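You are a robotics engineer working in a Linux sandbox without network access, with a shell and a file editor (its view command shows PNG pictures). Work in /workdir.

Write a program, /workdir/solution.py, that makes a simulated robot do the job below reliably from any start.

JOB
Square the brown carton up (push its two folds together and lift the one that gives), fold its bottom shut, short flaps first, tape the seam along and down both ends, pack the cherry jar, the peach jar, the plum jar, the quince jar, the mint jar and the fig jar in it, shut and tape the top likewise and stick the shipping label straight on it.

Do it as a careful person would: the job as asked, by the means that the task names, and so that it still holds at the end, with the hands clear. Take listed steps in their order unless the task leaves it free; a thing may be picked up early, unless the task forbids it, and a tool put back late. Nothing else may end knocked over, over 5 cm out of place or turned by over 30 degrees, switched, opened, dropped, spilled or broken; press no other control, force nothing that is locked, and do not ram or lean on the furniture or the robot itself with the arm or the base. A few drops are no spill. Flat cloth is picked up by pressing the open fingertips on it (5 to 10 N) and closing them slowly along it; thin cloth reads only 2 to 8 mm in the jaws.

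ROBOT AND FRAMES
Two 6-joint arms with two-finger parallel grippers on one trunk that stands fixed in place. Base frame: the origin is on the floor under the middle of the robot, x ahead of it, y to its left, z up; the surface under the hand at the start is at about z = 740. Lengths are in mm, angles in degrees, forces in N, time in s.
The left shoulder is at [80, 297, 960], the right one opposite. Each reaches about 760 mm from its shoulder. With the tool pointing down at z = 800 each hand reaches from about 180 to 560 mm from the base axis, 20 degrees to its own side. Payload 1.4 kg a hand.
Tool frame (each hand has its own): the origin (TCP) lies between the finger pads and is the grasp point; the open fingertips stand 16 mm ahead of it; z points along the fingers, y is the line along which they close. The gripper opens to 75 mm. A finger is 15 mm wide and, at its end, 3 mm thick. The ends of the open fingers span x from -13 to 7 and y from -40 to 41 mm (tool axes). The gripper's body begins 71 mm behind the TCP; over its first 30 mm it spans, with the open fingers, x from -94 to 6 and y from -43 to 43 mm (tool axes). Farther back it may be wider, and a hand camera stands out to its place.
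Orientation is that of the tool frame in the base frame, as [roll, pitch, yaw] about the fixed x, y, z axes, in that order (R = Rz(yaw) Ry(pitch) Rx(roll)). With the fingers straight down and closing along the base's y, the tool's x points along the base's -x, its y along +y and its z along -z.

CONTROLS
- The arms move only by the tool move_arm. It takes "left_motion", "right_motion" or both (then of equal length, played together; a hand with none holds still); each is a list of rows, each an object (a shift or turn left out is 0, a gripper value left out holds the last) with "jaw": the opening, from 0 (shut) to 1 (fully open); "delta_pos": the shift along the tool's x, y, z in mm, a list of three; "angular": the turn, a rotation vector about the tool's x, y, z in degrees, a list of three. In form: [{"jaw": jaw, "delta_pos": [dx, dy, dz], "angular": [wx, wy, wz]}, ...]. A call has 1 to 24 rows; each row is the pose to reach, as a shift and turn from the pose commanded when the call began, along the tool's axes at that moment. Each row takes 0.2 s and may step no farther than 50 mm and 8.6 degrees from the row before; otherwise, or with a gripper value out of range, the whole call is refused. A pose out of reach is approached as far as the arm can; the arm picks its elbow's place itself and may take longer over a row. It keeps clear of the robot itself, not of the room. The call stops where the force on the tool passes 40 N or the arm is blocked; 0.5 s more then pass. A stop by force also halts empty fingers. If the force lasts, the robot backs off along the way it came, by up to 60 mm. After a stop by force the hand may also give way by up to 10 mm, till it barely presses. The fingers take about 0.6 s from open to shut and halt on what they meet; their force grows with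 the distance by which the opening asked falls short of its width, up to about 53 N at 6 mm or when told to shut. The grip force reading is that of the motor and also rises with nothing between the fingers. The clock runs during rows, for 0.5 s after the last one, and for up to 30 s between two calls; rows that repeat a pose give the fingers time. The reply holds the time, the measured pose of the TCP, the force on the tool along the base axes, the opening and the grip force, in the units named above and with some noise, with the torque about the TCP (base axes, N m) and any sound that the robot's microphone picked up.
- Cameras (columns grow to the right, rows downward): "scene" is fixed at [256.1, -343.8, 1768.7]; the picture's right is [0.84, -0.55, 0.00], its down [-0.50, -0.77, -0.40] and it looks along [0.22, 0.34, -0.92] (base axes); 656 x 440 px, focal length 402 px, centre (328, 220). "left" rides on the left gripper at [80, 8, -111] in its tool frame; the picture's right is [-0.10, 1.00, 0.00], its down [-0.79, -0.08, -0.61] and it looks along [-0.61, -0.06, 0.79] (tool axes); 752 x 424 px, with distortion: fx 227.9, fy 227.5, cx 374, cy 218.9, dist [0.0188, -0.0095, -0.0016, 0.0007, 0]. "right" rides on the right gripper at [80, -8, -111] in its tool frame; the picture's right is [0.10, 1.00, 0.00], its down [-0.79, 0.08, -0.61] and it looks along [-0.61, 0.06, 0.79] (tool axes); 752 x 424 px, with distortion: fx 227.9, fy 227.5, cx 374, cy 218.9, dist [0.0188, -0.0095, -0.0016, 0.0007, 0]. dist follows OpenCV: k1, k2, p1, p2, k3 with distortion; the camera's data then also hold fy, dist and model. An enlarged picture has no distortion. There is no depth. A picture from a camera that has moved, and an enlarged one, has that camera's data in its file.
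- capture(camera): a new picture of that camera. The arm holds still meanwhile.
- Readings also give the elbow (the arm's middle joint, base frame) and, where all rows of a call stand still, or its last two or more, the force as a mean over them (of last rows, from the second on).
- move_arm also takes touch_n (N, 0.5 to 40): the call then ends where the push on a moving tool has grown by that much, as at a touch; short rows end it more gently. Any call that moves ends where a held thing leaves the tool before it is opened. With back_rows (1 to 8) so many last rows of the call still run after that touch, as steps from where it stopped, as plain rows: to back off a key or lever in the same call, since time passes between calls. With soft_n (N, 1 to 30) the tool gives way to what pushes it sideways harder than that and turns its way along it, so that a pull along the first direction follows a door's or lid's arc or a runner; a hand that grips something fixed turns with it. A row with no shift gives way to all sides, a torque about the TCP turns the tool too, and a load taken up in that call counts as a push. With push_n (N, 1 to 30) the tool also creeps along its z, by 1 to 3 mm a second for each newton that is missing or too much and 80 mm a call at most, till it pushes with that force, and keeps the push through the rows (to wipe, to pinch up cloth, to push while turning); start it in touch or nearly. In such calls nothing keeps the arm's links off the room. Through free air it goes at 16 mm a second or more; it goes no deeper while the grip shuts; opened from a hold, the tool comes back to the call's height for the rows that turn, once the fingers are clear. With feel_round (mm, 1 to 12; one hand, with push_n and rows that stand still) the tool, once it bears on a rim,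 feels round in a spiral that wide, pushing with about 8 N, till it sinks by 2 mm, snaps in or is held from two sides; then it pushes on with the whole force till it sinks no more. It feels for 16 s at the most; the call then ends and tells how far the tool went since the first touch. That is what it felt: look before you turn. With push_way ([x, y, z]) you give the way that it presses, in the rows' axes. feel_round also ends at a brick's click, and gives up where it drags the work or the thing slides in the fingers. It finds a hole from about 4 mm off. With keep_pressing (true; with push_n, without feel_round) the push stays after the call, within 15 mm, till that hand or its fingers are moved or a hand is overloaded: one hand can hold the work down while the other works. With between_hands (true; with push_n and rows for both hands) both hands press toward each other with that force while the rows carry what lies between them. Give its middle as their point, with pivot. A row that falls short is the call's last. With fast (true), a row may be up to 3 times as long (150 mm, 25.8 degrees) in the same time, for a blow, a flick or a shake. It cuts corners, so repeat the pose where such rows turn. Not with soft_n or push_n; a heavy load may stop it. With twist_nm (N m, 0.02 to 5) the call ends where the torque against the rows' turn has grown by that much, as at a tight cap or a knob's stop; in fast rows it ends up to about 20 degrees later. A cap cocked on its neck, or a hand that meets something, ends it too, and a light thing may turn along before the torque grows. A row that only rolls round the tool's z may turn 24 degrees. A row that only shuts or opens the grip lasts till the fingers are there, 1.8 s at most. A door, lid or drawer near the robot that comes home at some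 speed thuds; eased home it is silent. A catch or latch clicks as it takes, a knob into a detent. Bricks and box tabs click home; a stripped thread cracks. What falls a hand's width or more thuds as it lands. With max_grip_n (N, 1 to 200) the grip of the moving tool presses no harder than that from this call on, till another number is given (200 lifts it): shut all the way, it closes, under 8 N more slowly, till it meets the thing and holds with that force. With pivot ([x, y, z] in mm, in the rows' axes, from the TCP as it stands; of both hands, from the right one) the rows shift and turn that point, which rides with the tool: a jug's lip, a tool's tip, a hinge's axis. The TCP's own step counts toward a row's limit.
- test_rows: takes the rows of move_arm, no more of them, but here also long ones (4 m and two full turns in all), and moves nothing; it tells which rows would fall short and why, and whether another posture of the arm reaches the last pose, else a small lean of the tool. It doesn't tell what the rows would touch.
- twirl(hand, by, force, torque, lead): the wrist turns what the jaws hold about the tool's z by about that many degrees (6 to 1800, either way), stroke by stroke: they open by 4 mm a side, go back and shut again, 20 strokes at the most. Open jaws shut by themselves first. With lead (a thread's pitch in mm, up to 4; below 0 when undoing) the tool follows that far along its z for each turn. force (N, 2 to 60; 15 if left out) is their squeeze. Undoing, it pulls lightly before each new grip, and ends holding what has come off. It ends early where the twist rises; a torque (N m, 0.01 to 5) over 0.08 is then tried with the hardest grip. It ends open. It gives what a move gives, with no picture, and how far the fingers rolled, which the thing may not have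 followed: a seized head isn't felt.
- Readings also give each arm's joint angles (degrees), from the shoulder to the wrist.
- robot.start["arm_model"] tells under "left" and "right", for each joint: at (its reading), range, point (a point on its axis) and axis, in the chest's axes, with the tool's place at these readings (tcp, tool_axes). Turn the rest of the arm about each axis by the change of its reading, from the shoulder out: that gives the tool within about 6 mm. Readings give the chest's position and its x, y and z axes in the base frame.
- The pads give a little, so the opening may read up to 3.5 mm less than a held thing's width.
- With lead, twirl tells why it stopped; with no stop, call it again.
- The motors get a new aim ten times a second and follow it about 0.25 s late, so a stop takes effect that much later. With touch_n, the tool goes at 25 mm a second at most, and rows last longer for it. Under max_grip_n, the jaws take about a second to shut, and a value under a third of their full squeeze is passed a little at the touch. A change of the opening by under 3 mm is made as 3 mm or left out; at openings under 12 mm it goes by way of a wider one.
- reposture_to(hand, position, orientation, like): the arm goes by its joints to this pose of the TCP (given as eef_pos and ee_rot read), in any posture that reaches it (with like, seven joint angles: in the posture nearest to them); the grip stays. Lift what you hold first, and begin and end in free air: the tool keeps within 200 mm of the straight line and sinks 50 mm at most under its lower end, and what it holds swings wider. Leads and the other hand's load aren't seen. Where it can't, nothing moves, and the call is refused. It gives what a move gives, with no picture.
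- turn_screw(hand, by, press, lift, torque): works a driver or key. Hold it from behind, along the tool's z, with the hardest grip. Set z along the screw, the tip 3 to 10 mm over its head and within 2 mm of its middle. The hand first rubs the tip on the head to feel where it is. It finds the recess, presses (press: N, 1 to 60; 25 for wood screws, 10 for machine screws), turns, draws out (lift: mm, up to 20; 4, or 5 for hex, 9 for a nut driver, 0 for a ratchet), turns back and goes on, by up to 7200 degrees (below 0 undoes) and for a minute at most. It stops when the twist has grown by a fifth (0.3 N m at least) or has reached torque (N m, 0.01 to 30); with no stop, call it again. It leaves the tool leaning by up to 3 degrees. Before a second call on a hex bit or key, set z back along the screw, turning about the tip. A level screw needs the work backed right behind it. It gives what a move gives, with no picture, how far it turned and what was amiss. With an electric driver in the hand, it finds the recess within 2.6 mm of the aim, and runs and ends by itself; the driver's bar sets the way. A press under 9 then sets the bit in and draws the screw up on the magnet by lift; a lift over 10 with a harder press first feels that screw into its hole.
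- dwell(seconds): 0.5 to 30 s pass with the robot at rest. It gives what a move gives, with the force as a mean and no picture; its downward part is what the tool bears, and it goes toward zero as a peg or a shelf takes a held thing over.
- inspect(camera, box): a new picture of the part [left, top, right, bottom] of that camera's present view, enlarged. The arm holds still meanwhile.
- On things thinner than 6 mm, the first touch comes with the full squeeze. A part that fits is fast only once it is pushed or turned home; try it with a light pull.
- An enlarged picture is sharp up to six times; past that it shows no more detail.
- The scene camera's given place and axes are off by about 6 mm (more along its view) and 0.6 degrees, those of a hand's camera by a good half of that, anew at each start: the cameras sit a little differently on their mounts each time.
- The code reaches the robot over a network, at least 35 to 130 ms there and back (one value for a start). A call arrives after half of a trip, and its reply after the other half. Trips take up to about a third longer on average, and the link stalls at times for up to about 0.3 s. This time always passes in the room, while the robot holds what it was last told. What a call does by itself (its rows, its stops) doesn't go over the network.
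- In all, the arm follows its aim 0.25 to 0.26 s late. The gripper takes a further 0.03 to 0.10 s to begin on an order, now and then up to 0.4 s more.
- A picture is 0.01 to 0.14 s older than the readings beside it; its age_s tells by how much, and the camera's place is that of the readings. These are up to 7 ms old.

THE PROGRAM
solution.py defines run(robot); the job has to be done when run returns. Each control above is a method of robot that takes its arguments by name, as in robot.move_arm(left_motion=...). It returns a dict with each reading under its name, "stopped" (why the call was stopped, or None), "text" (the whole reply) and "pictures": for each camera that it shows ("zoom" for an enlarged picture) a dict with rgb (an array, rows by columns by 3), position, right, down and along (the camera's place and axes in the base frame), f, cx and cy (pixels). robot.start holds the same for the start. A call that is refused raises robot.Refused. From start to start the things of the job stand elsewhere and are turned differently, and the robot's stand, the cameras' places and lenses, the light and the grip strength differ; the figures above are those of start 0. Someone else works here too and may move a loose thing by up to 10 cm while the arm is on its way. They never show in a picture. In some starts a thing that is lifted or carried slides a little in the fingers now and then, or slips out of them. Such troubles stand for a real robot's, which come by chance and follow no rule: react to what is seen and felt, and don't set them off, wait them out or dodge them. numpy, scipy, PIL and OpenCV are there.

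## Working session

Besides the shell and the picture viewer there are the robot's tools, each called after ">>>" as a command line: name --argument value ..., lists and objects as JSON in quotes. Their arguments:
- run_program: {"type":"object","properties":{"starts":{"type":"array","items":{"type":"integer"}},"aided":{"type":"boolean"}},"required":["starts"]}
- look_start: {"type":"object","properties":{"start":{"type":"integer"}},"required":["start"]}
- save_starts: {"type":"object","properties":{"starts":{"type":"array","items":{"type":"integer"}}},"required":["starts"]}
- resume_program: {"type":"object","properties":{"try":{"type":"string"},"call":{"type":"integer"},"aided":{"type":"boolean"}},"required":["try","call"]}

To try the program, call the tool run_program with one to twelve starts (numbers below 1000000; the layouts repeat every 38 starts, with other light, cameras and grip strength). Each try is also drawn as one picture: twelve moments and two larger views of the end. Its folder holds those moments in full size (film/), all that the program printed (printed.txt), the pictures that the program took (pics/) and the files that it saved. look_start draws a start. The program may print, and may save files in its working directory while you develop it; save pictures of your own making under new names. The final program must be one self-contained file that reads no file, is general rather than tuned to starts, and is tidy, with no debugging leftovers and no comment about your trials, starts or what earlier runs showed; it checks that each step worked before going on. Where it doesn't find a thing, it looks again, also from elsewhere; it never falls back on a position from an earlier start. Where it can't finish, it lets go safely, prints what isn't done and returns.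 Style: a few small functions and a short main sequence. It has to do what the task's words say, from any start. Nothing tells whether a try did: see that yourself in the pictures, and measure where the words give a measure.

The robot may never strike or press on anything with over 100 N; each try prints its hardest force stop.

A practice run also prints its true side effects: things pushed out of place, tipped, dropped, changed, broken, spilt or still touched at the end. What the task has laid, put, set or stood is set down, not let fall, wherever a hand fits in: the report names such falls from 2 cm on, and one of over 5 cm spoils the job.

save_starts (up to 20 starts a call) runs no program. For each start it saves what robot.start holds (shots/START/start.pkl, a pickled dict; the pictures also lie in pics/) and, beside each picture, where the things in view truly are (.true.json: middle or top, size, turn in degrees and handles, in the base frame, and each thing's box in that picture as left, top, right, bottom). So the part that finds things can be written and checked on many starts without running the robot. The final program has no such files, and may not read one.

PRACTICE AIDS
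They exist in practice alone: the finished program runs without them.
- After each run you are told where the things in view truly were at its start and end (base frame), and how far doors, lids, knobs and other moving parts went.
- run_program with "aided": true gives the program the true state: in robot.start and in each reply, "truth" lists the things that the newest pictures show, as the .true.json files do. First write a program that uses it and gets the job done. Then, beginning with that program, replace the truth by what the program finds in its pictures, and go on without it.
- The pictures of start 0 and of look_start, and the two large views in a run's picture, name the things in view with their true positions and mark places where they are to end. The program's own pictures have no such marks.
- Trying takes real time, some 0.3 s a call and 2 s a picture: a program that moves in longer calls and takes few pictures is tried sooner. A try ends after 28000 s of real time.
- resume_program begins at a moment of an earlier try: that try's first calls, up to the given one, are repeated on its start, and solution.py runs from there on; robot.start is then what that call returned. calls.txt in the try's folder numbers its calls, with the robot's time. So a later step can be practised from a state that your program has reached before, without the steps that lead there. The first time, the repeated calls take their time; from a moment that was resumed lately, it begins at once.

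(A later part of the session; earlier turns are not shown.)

View /workdir/pics/m0.png

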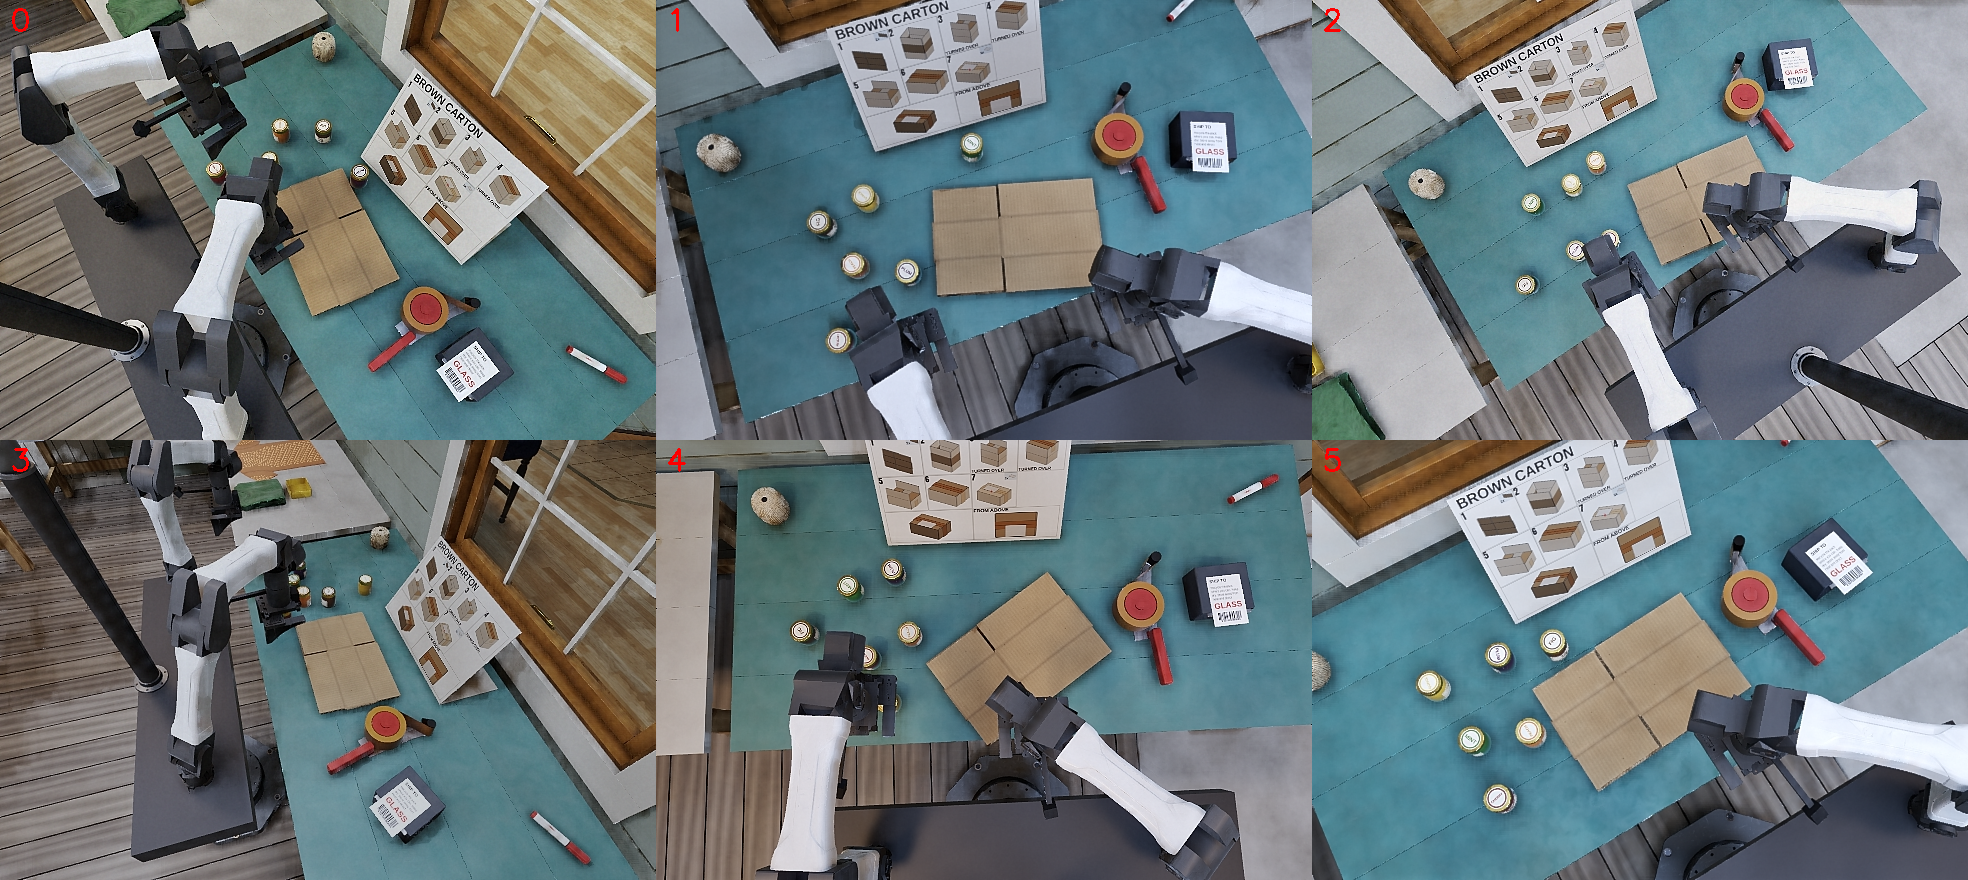

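```bash
cd /workdir; python3 - <<'E'
import pickle, json, numpy as np, cv2
ims=[]
for i in range(6,38):
    s=pickle.load(open(f'shots/{i}/start.pkl','rb'))
    im=s['pictures']['scene']['rgb'][:,:,::-1].copy()
    im=cv2.resize(im,(492,330),interpolation=cv2.INTER_AREA)
    cv2.putText(im,str(i),(10,30),0,1,(0,0,255),2)
    ims.append(im)
for k in range(2):
    g=ims[k*16:k*16+16]
    cv2.imwrite(f'pics/m{k}.png',np.vstack([np.hstack(g[j*4:j*4+4]) for j in range(4)]))
for i in [5,14,29,33]:
    for c in ['scene','right','left']:
        for t in json.load(open(f'shots/{i}/pics/000_{c}.true.json'))['things']:
            if t['name'] in('red tape gun','label feeder','shipping label'): print(i,c,t)
E
```

```text
5 scene {'name': 'shipping label', 'centre': [524.0, -460.0, 815.0], 'size': [76.0, 114.0, 0.0], 'yaw': -82.0, 'tilt': 0, 'foot_top_z': [814.0, 816.0], 'box': [494, 92, 561, 154]}
5 scene {'name': 'red tape gun', 'centre': [525.0, -291.0, 769.0], 'size': [307.0, 125.0, 58.0], 'yaw': 8.0, 'tilt': 0, 'foot_top_z': [740.0, 798.0], 'handles': [[435.0, -321.0, 769.0]], 'box': [408, 95, 513, 226]}
5 right {'name': 'shipping label', 'centre': [524.0, -460.0, 815.0], 'size': [76.0, 114.0, 0.0], 'yaw': -82.0, 'tilt': 0, 'foot_top_z': [814.0, 816.0], 'box': [78, 224, 168, 273]}
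5 right {'name': 'red tape gun', 'centre': [525.0, -291.0, 769.0], 'size': [307.0, 125.0, 58.0], 'yaw': 8.0, 'tilt': 0, 'foot_top_z': [740.0, 798.0], 'handles': [[435.0, -321.0, 769.0]], 'box': [180, 165, 269, 270]}
5 left {'name': 'shipping label', 'centre': [524.0, -460.0, 815.0], 'size': [76.0, 114.0, 0.0], 'yaw': -82.0, 'tilt': 0, 'foot_top_z': [814.0, 816.0], 'box': [-2, 274, 57, 306]}
5 left {'name': 'red tape gun', 'centre': [525.0, -291.0, 769.0], 'size': [307.0, 125.0, 58.0], 'yaw': 8.0, 'tilt': 0, 'foot_top_z': [740.0, 798.0], 'handles': [[435.0, -321.0, 769.0]], 'box': [23, 229, 141, 317]}
14 scene {'name': 'shipping label', 'centre': [544.0, -447.0, 815.0], 'size': [76.0, 114.0, 0.0], 'yaw': -103.0, 'tilt': 0, 'foot_top_z': [814.0, 816.0], 'box': [497, 103, 529, 151]}
14 scene {'name': 'red tape gun', 'centre': [484.0, -282.0, 769.0], 'size': [307.0, 125.0, 58.0], 'yaw': 9.0, 'tilt': 0, 'foot_top_z': [740.0, 798.0], 'handles': [[394.0, -314.0, 769.0]], 'box': [414, 99, 479, 224]}
14 scene {'name': 'label feeder', 'centre': [570.0, -453.0, 777.0], 'size': [120.0, 118.0, 75.0], 'yaw': -103.0, 'tilt': 0, 'foot_top_z': [740.0, 815.0], 'box': [479, 93, 538, 145]}
14 right {'name': 'shipping label', 'centre': [544.0, -447.0, 815.0], 'size': [76.0, 114.0, 0.0], 'yaw': -103.0, 'tilt': 0, 'foot_top_z': [814.0, 816.0], 'box': [313, 249, 370, 298]}
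14 right {'name': 'red tape gun', 'centre': [484.0, -282.0, 769.0], 'size': [307.0, 125.0, 58.0], 'yaw': 9.0, 'tilt': 0, 'foot_top_z': [740.0, 798.0], 'handles': [[394.0, -314.0, 769.0]], 'box': [398, 159, 447, 303]}
14 right {'name': 'label feeder', 'centre': [570.0, -453.0, 777.0], 'size': [120.0, 118.0, 75.0], 'yaw': -103.0, 'tilt': 0, 'foot_top_z': [740.0, 815.0], 'box': [301, 231, 376, 306]}
14 left {'name': 'shipping label', 'centre': [544.0, -447.0, 815.0], 'size': [76.0, 114.0, 0.0], 'yaw': -103.0, 'tilt': 0, 'foot_top_z': [814.0, 816.0], 'box': [-27, 292, 30, 326]}
14 left {'name': 'red tape gun', 'centre': [484.0, -282.0, 769.0], 'size': [307.0, 125.0, 58.0], 'yaw': 9.0, 'tilt': 0, 'foot_top_z': [740.0, 798.0], 'handles': [[394.0, -314.0, 769.0]], 'box': [-32, 223, 105, 329]}
14 left {'name': 'label feeder', 'centre': [570.0, -453.0, 777.0], 'size': [120.0, 118.0, 75.0], 'yaw': -103.0, 'tilt': 0, 'foot_top_z': [740.0, 815.0], 'box': [-25, 275, 70, 334]}
29 scene {'name': 'shipping label', 'centre': [525.0, -390.0, 815.0], 'size': [76.0, 114.0, 0.0], 'yaw': -90.0, 'tilt': 0, 'foot_top_z': [814.0, 816.0], 'box': [498, 176, 534, 220]}
29 scene {'name': 'red tape gun', 'centre': [449.0, -246.0, 769.0], 'size': [307.0, 125.0, 58.0], 'yaw': 10.0, 'tilt': 0, 'foot_top_z': [740.0, 798.0], 'handles': [[360.0, -279.0, 769.0]], 'box': [423, 169, 481, 295]}
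29 scene {'name': 'label feeder', 'centre': [551.0, -390.0, 777.0], 'size': [120.0, 118.0, 75.0], 'yaw': -90.0, 'tilt': 0, 'foot_top_z': [740.0, 815.0], 'box': [482, 166, 542, 218]}
29 right {'name': 'shipping label', 'centre': [525.0, -390.0, 815.0], 'size': [76.0, 114.0, 0.0], 'yaw': -90.0, 'tilt': 0, 'foot_top_z': [814.0, 816.0], 'box': [335, 239, 384, 289]}
29 right {'name': 'red tape gun', 'centre': [449.0, -246.0, 769.0], 'size': [307.0, 125.0, 58.0], 'yaw': 10.0, 'tilt': 0, 'foot_top_z': [740.0, 798.0], 'handles': [[360.0, -279.0, 769.0]], 'box': [407, 124, 488, 292]}
29 right {'name': 'label feeder', 'centre': [551.0, -390.0, 777.0], 'size': [120.0, 118.0, 75.0], 'yaw': -90.0, 'tilt': 0, 'foot_top_z': [740.0, 815.0], 'box': [322, 225, 395, 297]}
29 left {'name': 'shipping label', 'centre': [525.0, -390.0, 815.0], 'size': [76.0, 114.0, 0.0], 'yaw': -90.0, 'tilt': 0, 'foot_top_z': [814.0, 816.0], 'box': [-15, 267, 68, 309]}
29 left {'name': 'red tape gun', 'centre': [449.0, -246.0, 769.0], 'size': [307.0, 125.0, 58.0], 'yaw': 10.0, 'tilt': 0, 'foot_top_z': [740.0, 798.0], 'handles': [[360.0, -279.0, 769.0]], 'box': [-25, 159, 151, 305]}
29 left {'name': 'label feeder', 'centre': [551.0, -390.0, 777.0], 'size': [120.0, 118.0, 75.0], 'yaw': -90.0, 'tilt': 0, 'foot_top_z': [740.0, 815.0], 'box': [-9, 251, 119, 317]}
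33 scene {'name': 'shipping label', 'centre': [575.0, -390.0, 815.0], 'size': [76.0, 114.0, 0.0], 'yaw': -90.0, 'tilt': 0, 'foot_top_z': [814.0, 816.0], 'box': [501, 114, 548, 168]}
33 scene {'name': 'red tape gun', 'centre': [499.0, -246.0, 769.0], 'size': [307.0, 125.0, 58.0], 'yaw': 10.0, 'tilt': 0, 'foot_top_z': [740.0, 798.0], 'handles': [[410.0, -279.0, 769.0]], 'box': [428, 119, 505, 252]}
33 scene {'name': 'label feeder', 'centre': [601.0, -390.0, 777.0], 'size': [120.0, 118.0, 75.0], 'yaw': -90.0, 'tilt': 0, 'foot_top_z': [740.0, 815.0], 'box': [479, 102, 552, 166]}
33 right {'name': 'shipping label', 'centre': [575.0, -390.0, 815.0], 'size': [76.0, 114.0, 0.0], 'yaw': -90.0, 'tilt': 0, 'foot_top_z': [814.0, 816.0], 'box': [334, 261, 378, 302]}
33 right {'name': 'red tape gun', 'centre': [499.0, -246.0, 769.0], 'size': [307.0, 125.0, 58.0], 'yaw': 10.0, 'tilt': 0, 'foot_top_z': [740.0, 798.0], 'handles': [[410.0, -279.0, 769.0]], 'box': [401, 161, 436, 303]}
33 right {'name': 'label feeder', 'centre': [601.0, -390.0, 777.0], 'size': [120.0, 118.0, 75.0], 'yaw': -90.0, 'tilt': 0, 'foot_top_z': [740.0, 815.0], 'box': [322, 246, 388, 309]}
33 left {'name': 'shipping label', 'centre': [575.0, -390.0, 815.0], 'size': [76.0, 114.0, 0.0], 'yaw': -90.0, 'tilt': 0, 'foot_top_z': [814.0, 816.0], 'box': [49, 283, 131, 315]}
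33 left {'name': 'red tape gun', 'centre': [499.0, -246.0, 769.0], 'size': [307.0, 125.0, 58.0], 'yaw': 10.0, 'tilt': 0, 'foot_top_z': [740.0, 798.0], 'handles': [[410.0, -279.0, 769.0]], 'box': [26, 192, 196, 306]}
33 left {'name': 'label feeder', 'centre': [601.0, -390.0, 777.0], 'size': [120.0, 118.0, 75.0], 'yaw': -90.0, 'tilt': 0, 'foot_top_z': [740.0, 815.0], 'box': [57, 265, 168, 320]}
```

View /workdir/pics/m0.png

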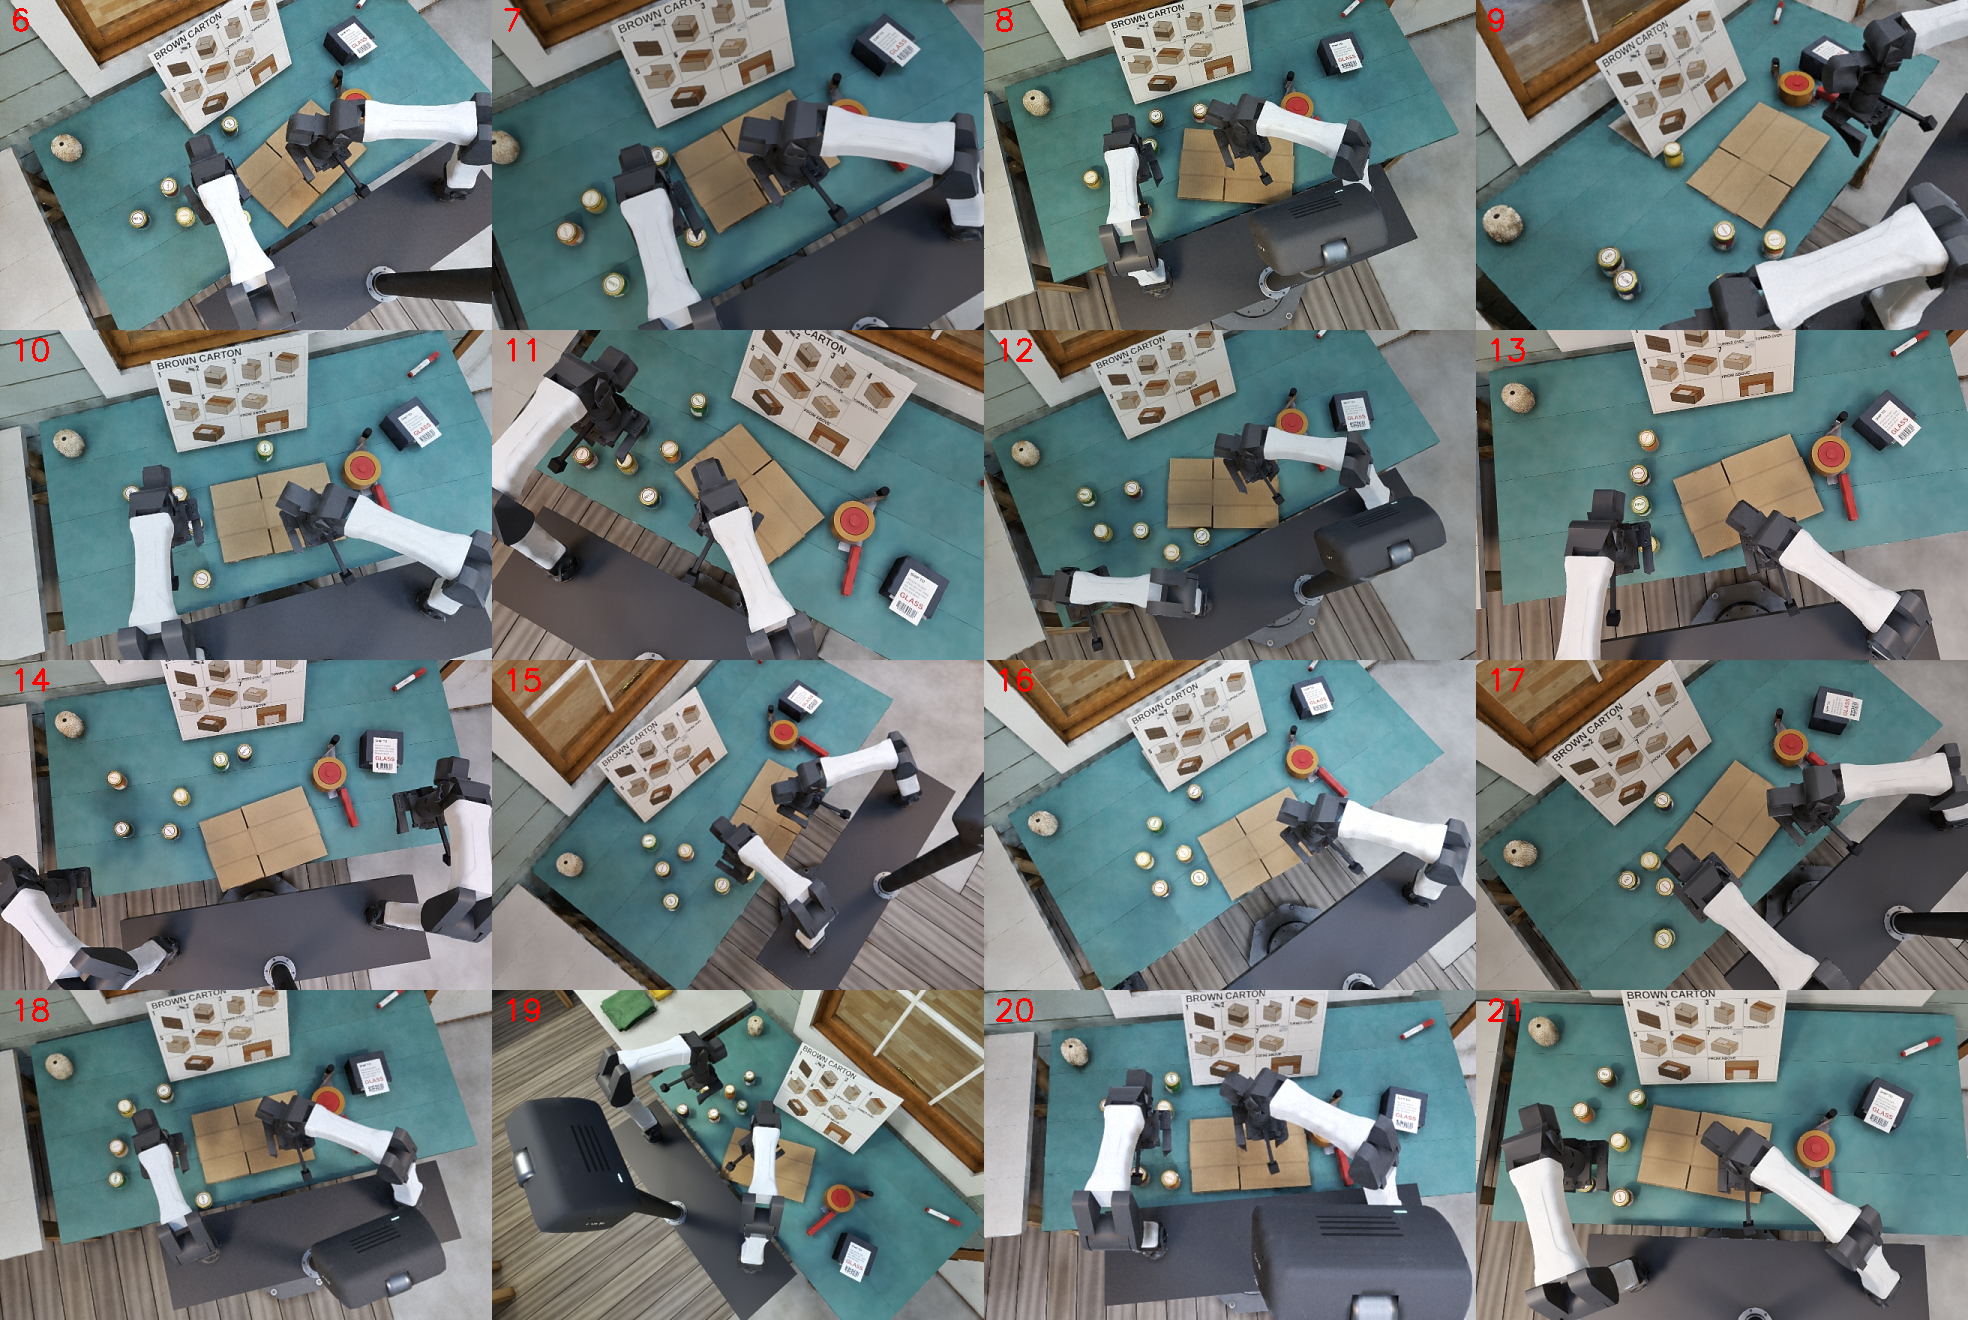

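View /workdir/pics/m1.png

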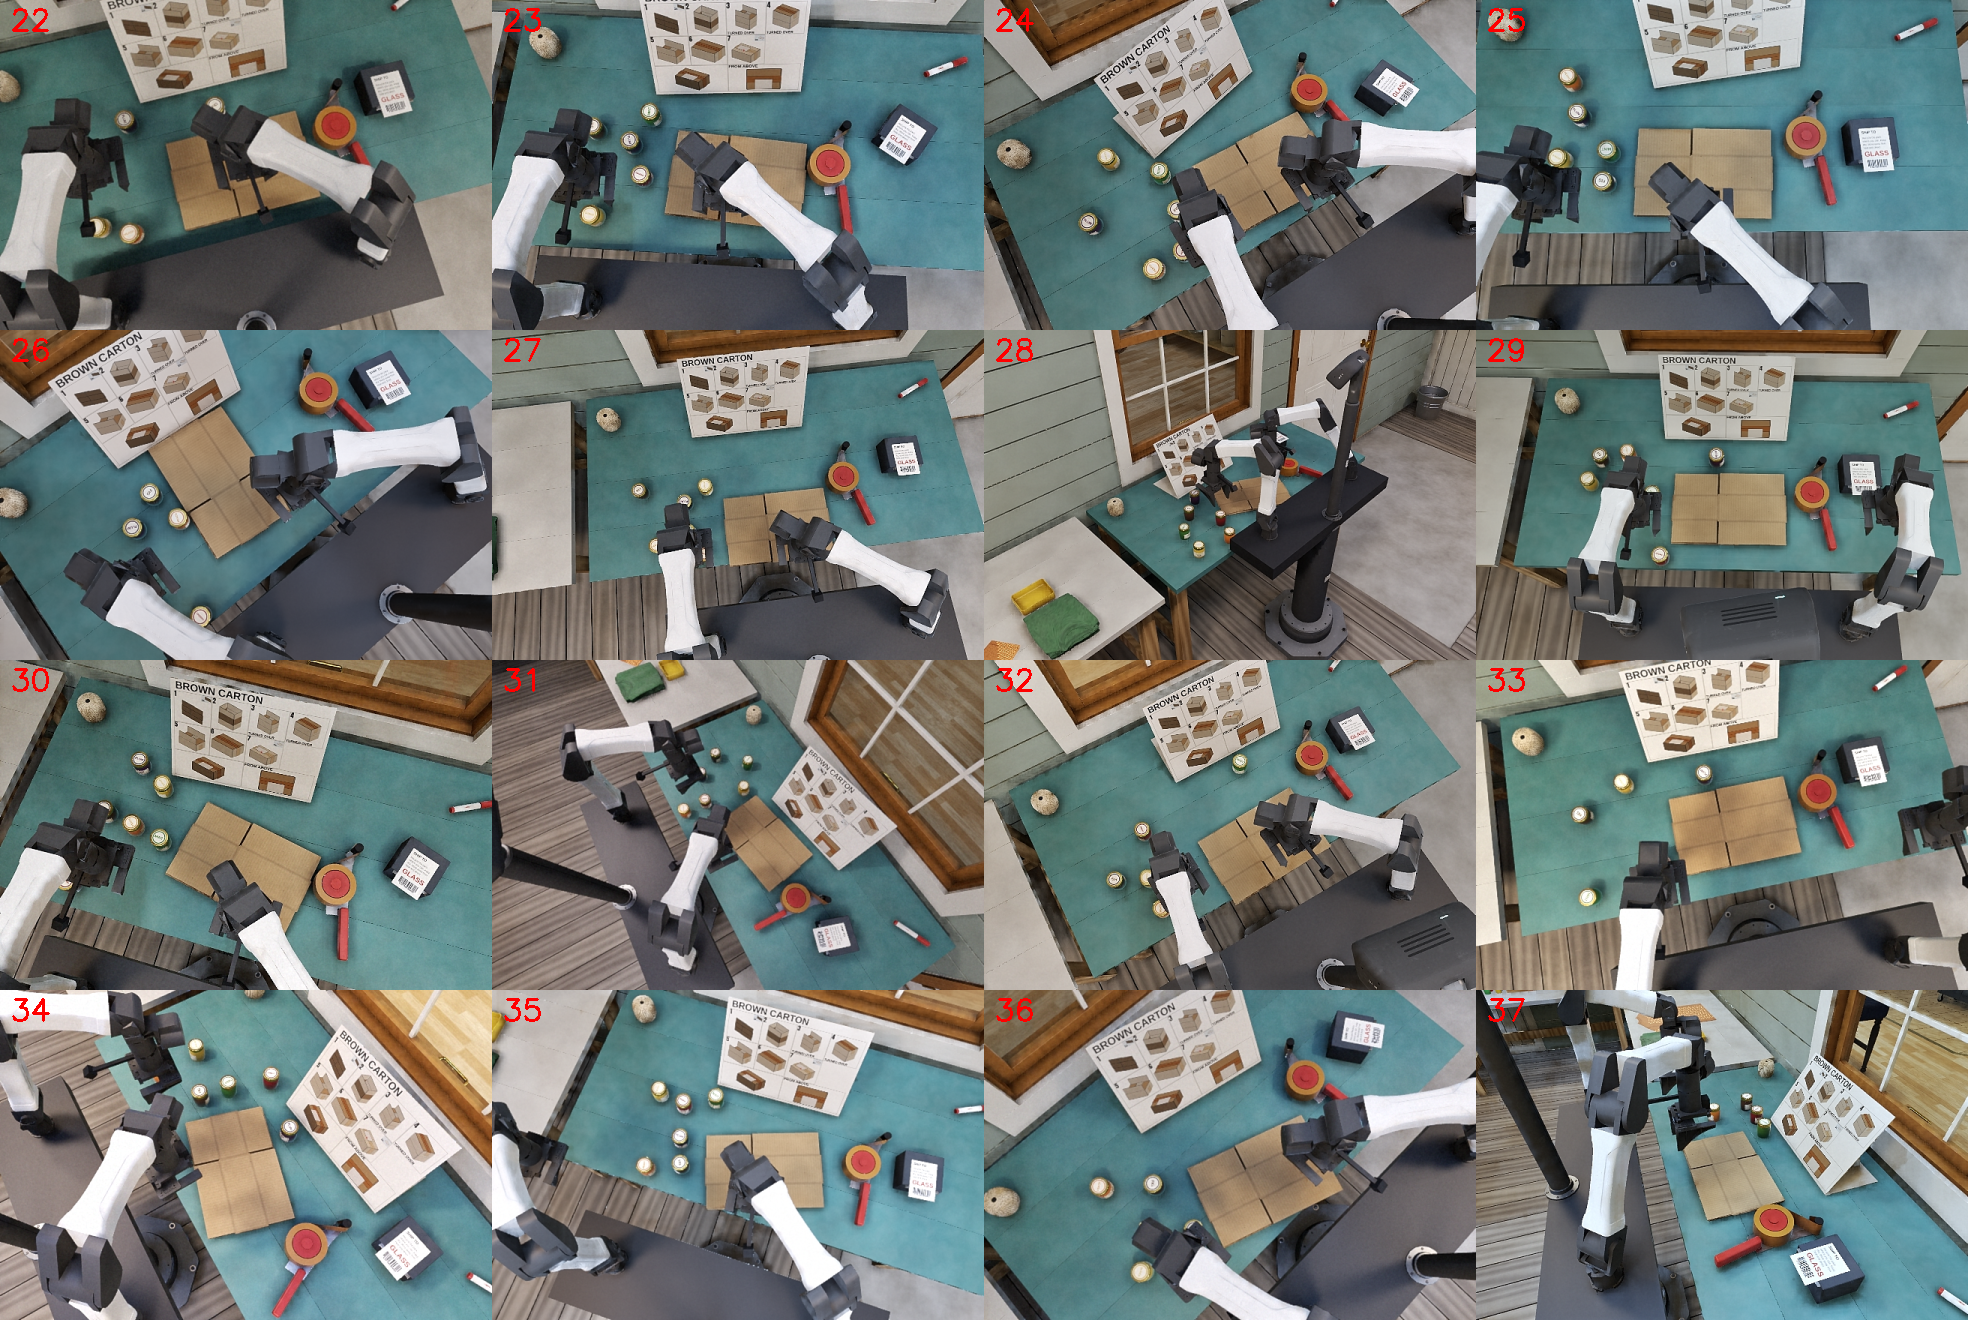

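```bash
cd /workdir; cat > solution.py <<'E'
import numpy as np, cv2
def save(n,r):
    for k,p in r['pictures'].items():
        cv2.imwrite(f'{n}_{k}.png',p['rgb'][:,:,::-1])
def run(robot):
    print(robot.start.get('truth'))
    print([m for m in dir(robot) if not m.startswith('_')])
    r=robot.inspect(camera='scene',box=[220,30,420,160]); save('board',r); print(r['text'])
    print({k:(v.shape if k=='rgb' else v) for k,v in r['pictures']['zoom'].items()})
    r=robot.inspect(camera='scene',box=[230,30,330,100]); save('b1',r)
    r=robot.inspect(camera='scene',box=[320,30,420,100]); save('b2',r)
    r=robot.inspect(camera='scene',box=[230,90,330,160]); save('b3',r)
    r=robot.inspect(camera='scene',box=[320,90,420,160]); save('b4',r)
    r=robot.inspect(camera='scene',box=[400,160,560,300]); save('gun',r)
    r=robot.inspect(camera='right',box=[300,110,500,310]); save('gunr',r)
    r=robot.test_rows(right_motion=[{"delta_pos":[0,0,100]},{"delta_pos":[-600,0,100]}]); print(r)
    r=robot.move_arm(right_motion=[{"delta_pos":[0,0,10]}]); print(r['text']); print(r.keys(), r['pictures'].keys())
E
```

```text
(no output)
```

>>> run_program --starts '[29]' --aided true

```text
start 29: the program ran to its end; ended at 1 s after 9 calls; force stops 0; side effects: none; picture: runs/003_start29/film.png
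truly, at the start (base frame, mm): brown carton middle [440.0, 110.0, 742.0], turned -90.0 degrees; cherry jar middle [270.0, 244.0, 770.0], turned 73.0 degrees; brown carton inside top [400.0, 110.0, 818.0], turned -90.0 degrees; peach jar middle [618.0, 376.0, 770.0], turned -163.0 degrees; plum jar middle [609.0, 80.0, 770.0], turned 8.0 degrees; quince jar middle [516.0, 495.0, 770.0], turned 133.0 degrees; mint jar middle [471.0, 282.0, 770.0], turned -102.0 degrees; fig jar middle [602.0, 466.0, 770.0], turned -133.0 degrees; shipping label middle [525.0, -390.0, 815.0], turned -90.0 degrees; brown carton left bottom flap middle [360.0, 145.0, 748.0], turned to 0.0 degrees (shut 90.0, open 0.0); brown carton front bottom flap middle [356.0, 110.0, 742.0], turned to 0.0 degrees (shut 90.0, open 0.0); red tape gun middle [449.0, -246.0, 769.0], turned 10.0 degrees; brown carton left wall middle [440.0, 145.0, 748.0], turned to 2.0 degrees (shut 90.0, open 0.0); label feeder middle [551.0, -390.0, 777.0], turned -90.0 degrees; brown carton left top flap middle [520.0, 145.0, 748.0], turned to 0.0 degrees (shut 90.0, open 0.0); brown carton front top flap middle [524.0, 110.0, 742.0], turned to 0.0 degrees (shut 90.0, open 0.0)
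truly, at the end (base frame, mm): brown carton middle [440.0, 110.0, 742.0], turned -90.0 degrees; cherry jar middle [270.0, 244.0, 770.0], turned 73.0 degrees; brown carton inside top [400.0, 110.0, 818.0], turned -90.0 degrees; peach jar middle [618.0, 376.0, 770.0], turned -163.0 degrees; plum jar middle [609.0, 80.0, 770.0], turned 8.0 degrees; quince jar middle [516.0, 495.0, 770.0], turned 133.0 degrees; mint jar middle [471.0, 282.0, 770.0], turned -102.0 degrees; fig jar middle [602.0, 466.0, 770.0], turned -133.0 degrees; shipping label middle [525.0, -390.0, 815.0], turned -90.0 degrees; brown carton left bottom flap middle [360.0, 145.0, 748.0], turned to 0.0 degrees (shut 90.0, open 0.0); brown carton front bottom flap middle [356.0, 110.0, 742.0], turned to 0.0 degrees (shut 90.0, open 0.0); red tape gun middle [449.0, -246.0, 769.0], turned 10.0 degrees; brown carton left wall middle [440.0, 145.0, 748.0], turned to 2.0 degrees (shut 90.0, open 0.0); label feeder middle [551.0, -390.0, 777.0], turned -90.0 degrees; brown carton left top flap middle [520.0, 145.0, 748.0], turned to 0.0 degrees (shut 90.0, open 0.0); brown carton front top flap middle [524.0, 110.0, 742.0], turned to 0.0 degrees (shut 90.0, open 0.0)
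truly, parts that move: brown carton left bottom flap turns from 90 (shut) to 0 (open) degrees: 0 at the start, 0 to 0 on the way, 0 at the end; brown carton front bottom flap turns from 90 (shut) to 0 (open) degrees: 0 at the start, 0 to 0 on the way, 0 at the end; brown carton left wall turns from 90 (shut) to 0 (open) degrees: 2 at the start, 2 to 2 on the way, 2 at the end; brown carton left top flap turns from 90 (shut) to 0 (open) degrees: 0 at the start, 0 to 0 on the way, 0 at the end; brown carton front top flap turns from 90 (shut) to 0 (open) degrees: 0 at the start, 0 to 0 on the way, 0 at the end
 749.0]], 'moves': 'turns', 'axis': [0.0, -1.0, 0.03], 'pivot': [398.0, 145.0, 748.0], 'now': 0.0, 'shut_open': [90.0, 0.0]}, {'name': 'brown carton front bottom flap', 'centre': [356.0, 110.0, 742.0], 'handles': [[326.0, 146.0, 742.0]], 'moves': 'turns', 'axis': [0.0, 1.0, 0.0], 'pivot': [394.0, 110.0, 742.0], 'now': 0.0, 'shut_open': [90.0, 0.0]}, {'name': 'red tape gun', 'centre': [449.0, -246.0, 769.0], 'size': [307.0, 125.0, 58.0], 'yaw': 10.0, 'tilt': 0, 'foot_top_z': [740.0, 798.0], 'handles': [[360.0, -279.0, 769.0]]}, {'name': 'brown carton left wall', 'centre': [440.0, 145.0, 748.0], 'moves': 'turns', 'axis': [-1.0, 0.0, 0.0], 'pivot': [440.0, 70.0, 749.0], 'now': 2.0, 'shut_open': [90.0, 0.0]}, {'name': 'label feeder', 'centre': [551.0, -390.0, 777.0], 'size': [120.0, 118.0, 75.0], 'yaw': -90.0, 'tilt': 0, 'foot_top_z': [740.0, 815.0]}, {'name': 'brown carton left top flap', 'centre': [520.0, 145.0, 748.0], 'handles': [[550.0, 145.0, 748.0]], 'moves': 'turns', 'axis': [0.0, 1.0, -0.03], 'pivot': [482.0, 145.0, 748.0], 'now': 0.0, 'shut_open': [90.0, 0.0]}, {'name': 'brown carton front top flap', 'centre': [524.0, 110.0, 742.0], 'handles': [[554.0, 110.0,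 742.0]], 'moves': 'turns', 'axis': [0.0, -1.0, 0.0], 'pivot': [486.0, 110.0, 742.0], 'now': 0.0, 'shut_open': [90.0, 0.0]}], 'pictures': {}}
time_s: 1.4
left_eef_pos: [286.0, 275.4, 964.2]
left_ee_rot: [179.7, 0.3, 179.6]
left_force: [-0.2, -0.4, -0.1]
left_ft_torque: [0.01, 0.01, -0.03]
left_grip_width: 75.0
left_grip_force: 0.0
left_joint angles: [5.5, -0.4, 0.0, 108.5, 71.6, 90.3, 5.0]
left_elbow: [78.0, 298.1, 1223.9]
right_eef_pos: [300.9, -378.2, 953.3]
right_ee_rot: [-179.8, -1.2, 179.5]
right_force: [0.9, -1.1, 2.3]
right_ft_torque: [0.01, 0.07, -0.01]
right_grip_width: 75.0
right_grip_force: 0.0
right_joint angles: [-15.2, 6.4, 0.0, 104.1, 70.6, 90.5, -14.6]
right_elbow: [108.0, -312.9, 1221.9]
right joints allow a turn about the tool's z of: [140.0, -110.0]
chest position: [0.2, -0.1, 960.1]
chest axes: [[1.0, 0.0, 0.0], [0.0, 1.0, 0.0], [0.0, 0.0, 1.0]]
dict_keys(['stopped', 'text', 'time_s', 'left_eef_pos', 'left_ee_rot', 'left_force', 'left_ft_torque', 'left_grip_width', 'left_grip_force', 'left_joint angles', 'left_elbow', 'right_eef_pos', 'right_ee_rot', 'right_force', 'right_ft_torque', 'right_grip_width', 'right_grip_force', 'right_joint angles', 'right_elbow', "right joints allow a turn about the tool's z of", 'chest position', 'chest axes', 'truth', 'pictures']) dict_keys([])
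```

```bash
cd /workdir; ls -R runs/003_start29; cat runs/003_start29/calls.txt; cut -c1-1500 runs/003_start29/printed.txt | head -40
```

```text
runs/003_start29:
b1_zoom.png
b2_zoom.png
b3_zoom.png
b4_zoom.png
board_zoom.png
calls.txt
film
film.png
gun_zoom.png
gunr_zoom.png
pics
printed.txt
solution.py

runs/003_start29/film:
00_0s.png
01_0s.png
02_0s.png
03_0s.png
04_0s.png
05_0s.png
06_1s.png
07_1s.png
08_1s.png
09_1s.png
10_1s.png
11_1s.png

runs/003_start29/pics:
000_left.json
000_left.png
000_right.json
000_right.png
000_scene.json
000_scene.png
001_zoom.json
001_zoom.png
002_zoom.json
002_zoom.png
003_zoom.json
003_zoom.png
004_zoom.json
004_zoom.png
005_zoom.json
005_zoom.png
006_zoom.json
006_zoom.png
007_zoom.json
007_zoom.png
1 0.1 s inspect
2 0.2 s inspect
3 0.2 s inspect
4 0.3 s inspect
5 0.4 s inspect
6 0.5 s inspect
7 0.6 s inspect
8 0.7 s test_rows
9 1.4 s move_arm
[{'name': 'brown carton', 'centre': [440.0, 110.0, 742.0], 'size': [220.0, 91.0, 4.0], 'yaw': -90.0, 'tilt': 0, 'foot_top_z': [740.0, 743.0]}, {'name': 'cherry jar', 'centre': [270.0, 244.0, 770.0], 'size': [50.0, 50.0, 61.0], 'yaw': 73.0, 'tilt': 0, 'foot_top_z': [740.0, 801.0]}, {'name': 'brown carton inside', 'top': [400.0, 110.0, 818.0], 'size': [208.0, 138.0], 'yaw': -90.0}, {'name': 'peach jar', 'centre': [618.0, 376.0, 770.0], 'size': [50.0, 50.0, 61.0], 'yaw': -163.0, 'tilt': 0, 'foot_top_z': [740.0, 801.0]}, {'name': 'plum jar', 'centre': [609.0, 80.0, 770.0], 'size': [50.0, 50.0, 61.0], 'yaw': 8.0, 'tilt': 0, 'foot_top_z': [740.0, 801.0]}, {'name': 'quince jar', 'centre': [516.0, 495.0, 770.0], 'size': [50.0, 50.0, 61.0], 'yaw': 133.0, 'tilt': 0, 'foot_top_z': [740.0, 801.0]}, {'name': 'mint jar', 'centre': [471.0, 282.0, 770.0], 'size': [50.0, 50.0, 61.0], 'yaw': -102.0, 'tilt':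 0, 'foot_top_z': [740.0, 801.0]}, {'name': 'fig jar', 'centre': [602.0, 466.0, 770.0], 'size': [50.0, 50.0, 61.0], 'yaw': -133.0, 'tilt': 0, 'foot_top_z': [740.0, 801.0]}, {'name': 'shipping label', 'centre': [525.0, -390.0, 815.0], 'size': [76.0, 114.0, 0.0], 'yaw': -90.0, 'tilt': 0, 'foot_top_z': [814.0, 816.0]}, {'name': 'brown carton left bottom flap', 'centre': [360.0, 145.0, 748.0], 'handles': [[330.0, 121.0, 749.0]], 'moves': 'turns', 'axis': [0.0, -1.0, 0.03], 'pivot': [398.0, 145.0, 748.0], 'now': 0.0, 'shut_open': [90.0, 0.0]}, {'name': 'brown carton front bottom flap', 'centre': 
['Refused', 'start']
3.28 times; it has an f, cx and cy of its own
{'position': array([ -49.3,   39.1, 2145.3]), 'right': array([ 0.0347, -0.9994,  0.    ]), 'down': array([-0.9301, -0.0323, -0.3658]), 'along': array([ 0.3656,  0.0127, -0.9307]), 'f': 1982.6, 'cx': 354.2, 'cy': 630.0, 'age_s': 0.137, 'rgb': (440, 656, 3)}
{'stopped': None, 'text': 'right hand would fall short: row 2 (row 2: joint 4 at its end (1 is at the shoulder); short by 379.0 mm and 0.0 degrees; no clear posture reaches the last pose from here)', 'right hand would fall short': 'row 2 (row 2: joint 4 at its end (1 is at the shoulder); short by 379.0 mm and 0.0 degrees; no clear posture reaches the last pose from here)', 'truth': [{'name': 'brown carton', 'centre': [440.0, 110.0, 742.0], 'size': [220.0, 91.0, 4.0], 'yaw': -90.0, 'tilt': 0, 'foot_top_z': [740.0, 743.0]}, {'name': 'cherry jar', 'centre': [270.0, 244.0, 770.0], 'size': [50.0, 50.0, 61.0], 'yaw': 73.0, 'tilt': 0, 'foot_top_z': [740.0, 801.0]}, {'name': 'brown carton inside', 'top': [400.0, 110.0, 818.0], 'size': [208.0, 138.0], 'yaw': -90.0}, {'name': 'peach jar', 'centre': [618.0, 376.0, 770.0], 'size': [50.0, 50.0, 61.0], 'yaw': -163.0, 'tilt': 0, 'foot_top_z':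 [740.0, 801.0]}, {'name': 'plum jar', 'centre': [609.0, 80.0, 770.0], 'size': [50.0, 50.0, 61.0], 'yaw': 8.0, 'tilt': 0, 'foot_top_z': [740.0, 801.0]}, {'name': 'quince jar', 'centre': [516.0, 495.0, 770.0], 'size': [50.0, 50.0, 61.0], 'yaw': 133.0, 'tilt': 0, 'foot_top_z': [740.0, 801.0]}, {'name': 'mint jar', 'centre': [471.0, 282.0, 770.0], 'size': [50.0, 50.0, 61.0], 'yaw': -102.0, 'tilt': 0, 'foot_top_z': [740.0, 801.0]}, {'name': 'fig jar', 'centre': [602.0, 466.0, 770.0], 'size': [50.0, 50.0, 61.0], 'yaw': -133.0, 'tilt': 0, 'foot_top_z': [740.0, 801.0]}, {'name': 'shipping label', 'centre': [52
time_s: 1.4
left_eef_pos: [286.0, 275.4, 964.2]
left_ee_rot: [179.7, 0.3, 179.6]
left_force: [-0.2, -0.4, -0.1]
left_ft_torque: [0.01, 0.01, -0.03]
left_grip_width: 75.0
left_grip_force: 0.0
left_joint angles: [5.5, -0.4, 0.0, 108.5, 71.6, 90.3, 5.0]
left_elbow: [78.0, 298.1, 1223.9]
right_eef_pos: [300.9, -378.2, 953.3]
right_ee_rot: [-179.8, -1.2, 179.5]
right_force: [0.9, -1.1, 2.3]
right_ft_torque: [0.01, 0.07, -0.01]
right_grip_width: 75.0
right_grip_force: 0.0
right_joint angles: [-15.2, 6.4, 0.0, 104.1, 70.6, 90.5, -14.6]
right_elbow: [108.0, -312.9, 1221.9]
right joints allow a turn about the tool's z of: [140.0, -110.0]
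chest position: [0.2, -0.1, 960.1]
chest axes: [[1.0, 0.0, 0.0], [0.0, 1.0, 0.0], [0.0, 0.0, 1.0]]
dict_keys(['stopped', 'text', 'time_s', 'left_eef_pos', 'left_ee_rot', 'left_force', 'left_ft_torque', 'left_grip_width', 'left_grip_force', 'left_joint angles', 'left_elbow', 'right_eef_pos', 'right_ee_rot', 'right_force', 'right_ft_torque', 'right_grip_width', 'right_grip_force', 'right_joint angles', 'right_elbow', "right joints allow a turn about the tool's z of", 'chest position', 'chest axes', 'truth', 'pictures']) dict_keys([])
```

View /workdir/runs/003_start29/board_zoom.png

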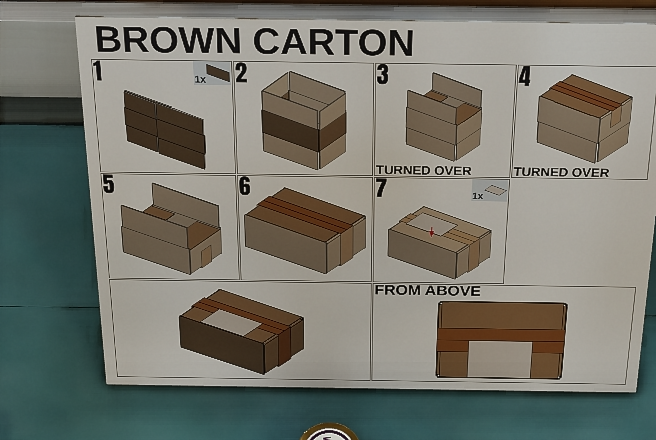

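```bash
cd /workdir/runs/003_start29; python3 -c "
import cv2,numpy as np
a=[cv2.imread(f'b{i}_zoom.png') for i in (1,2,3,4)]
print([x.shape for x in a])
cv2.imwrite('../../pics/a.png',np.vstack([np.hstack(a[:2]),np.hstack(a[2:])]))
a=[cv2.imread(f'{n}_zoom.png') for n in ('gun','gunr')]
print([x.shape for x in a])
h=min(x.shape[0] for x in a)
cv2.imwrite('../../pics/b.png',cv2.resize(np.hstack([x[:h] for x in a]),None,fx=1.4,fy=1.4,interpolation=cv2.INTER_CUBIC))
"
```

```text
[(440, 656, 3), (440, 656, 3), (440, 656, 3), (440, 656, 3)]
[(440, 656, 3), (421, 752, 3)]
```

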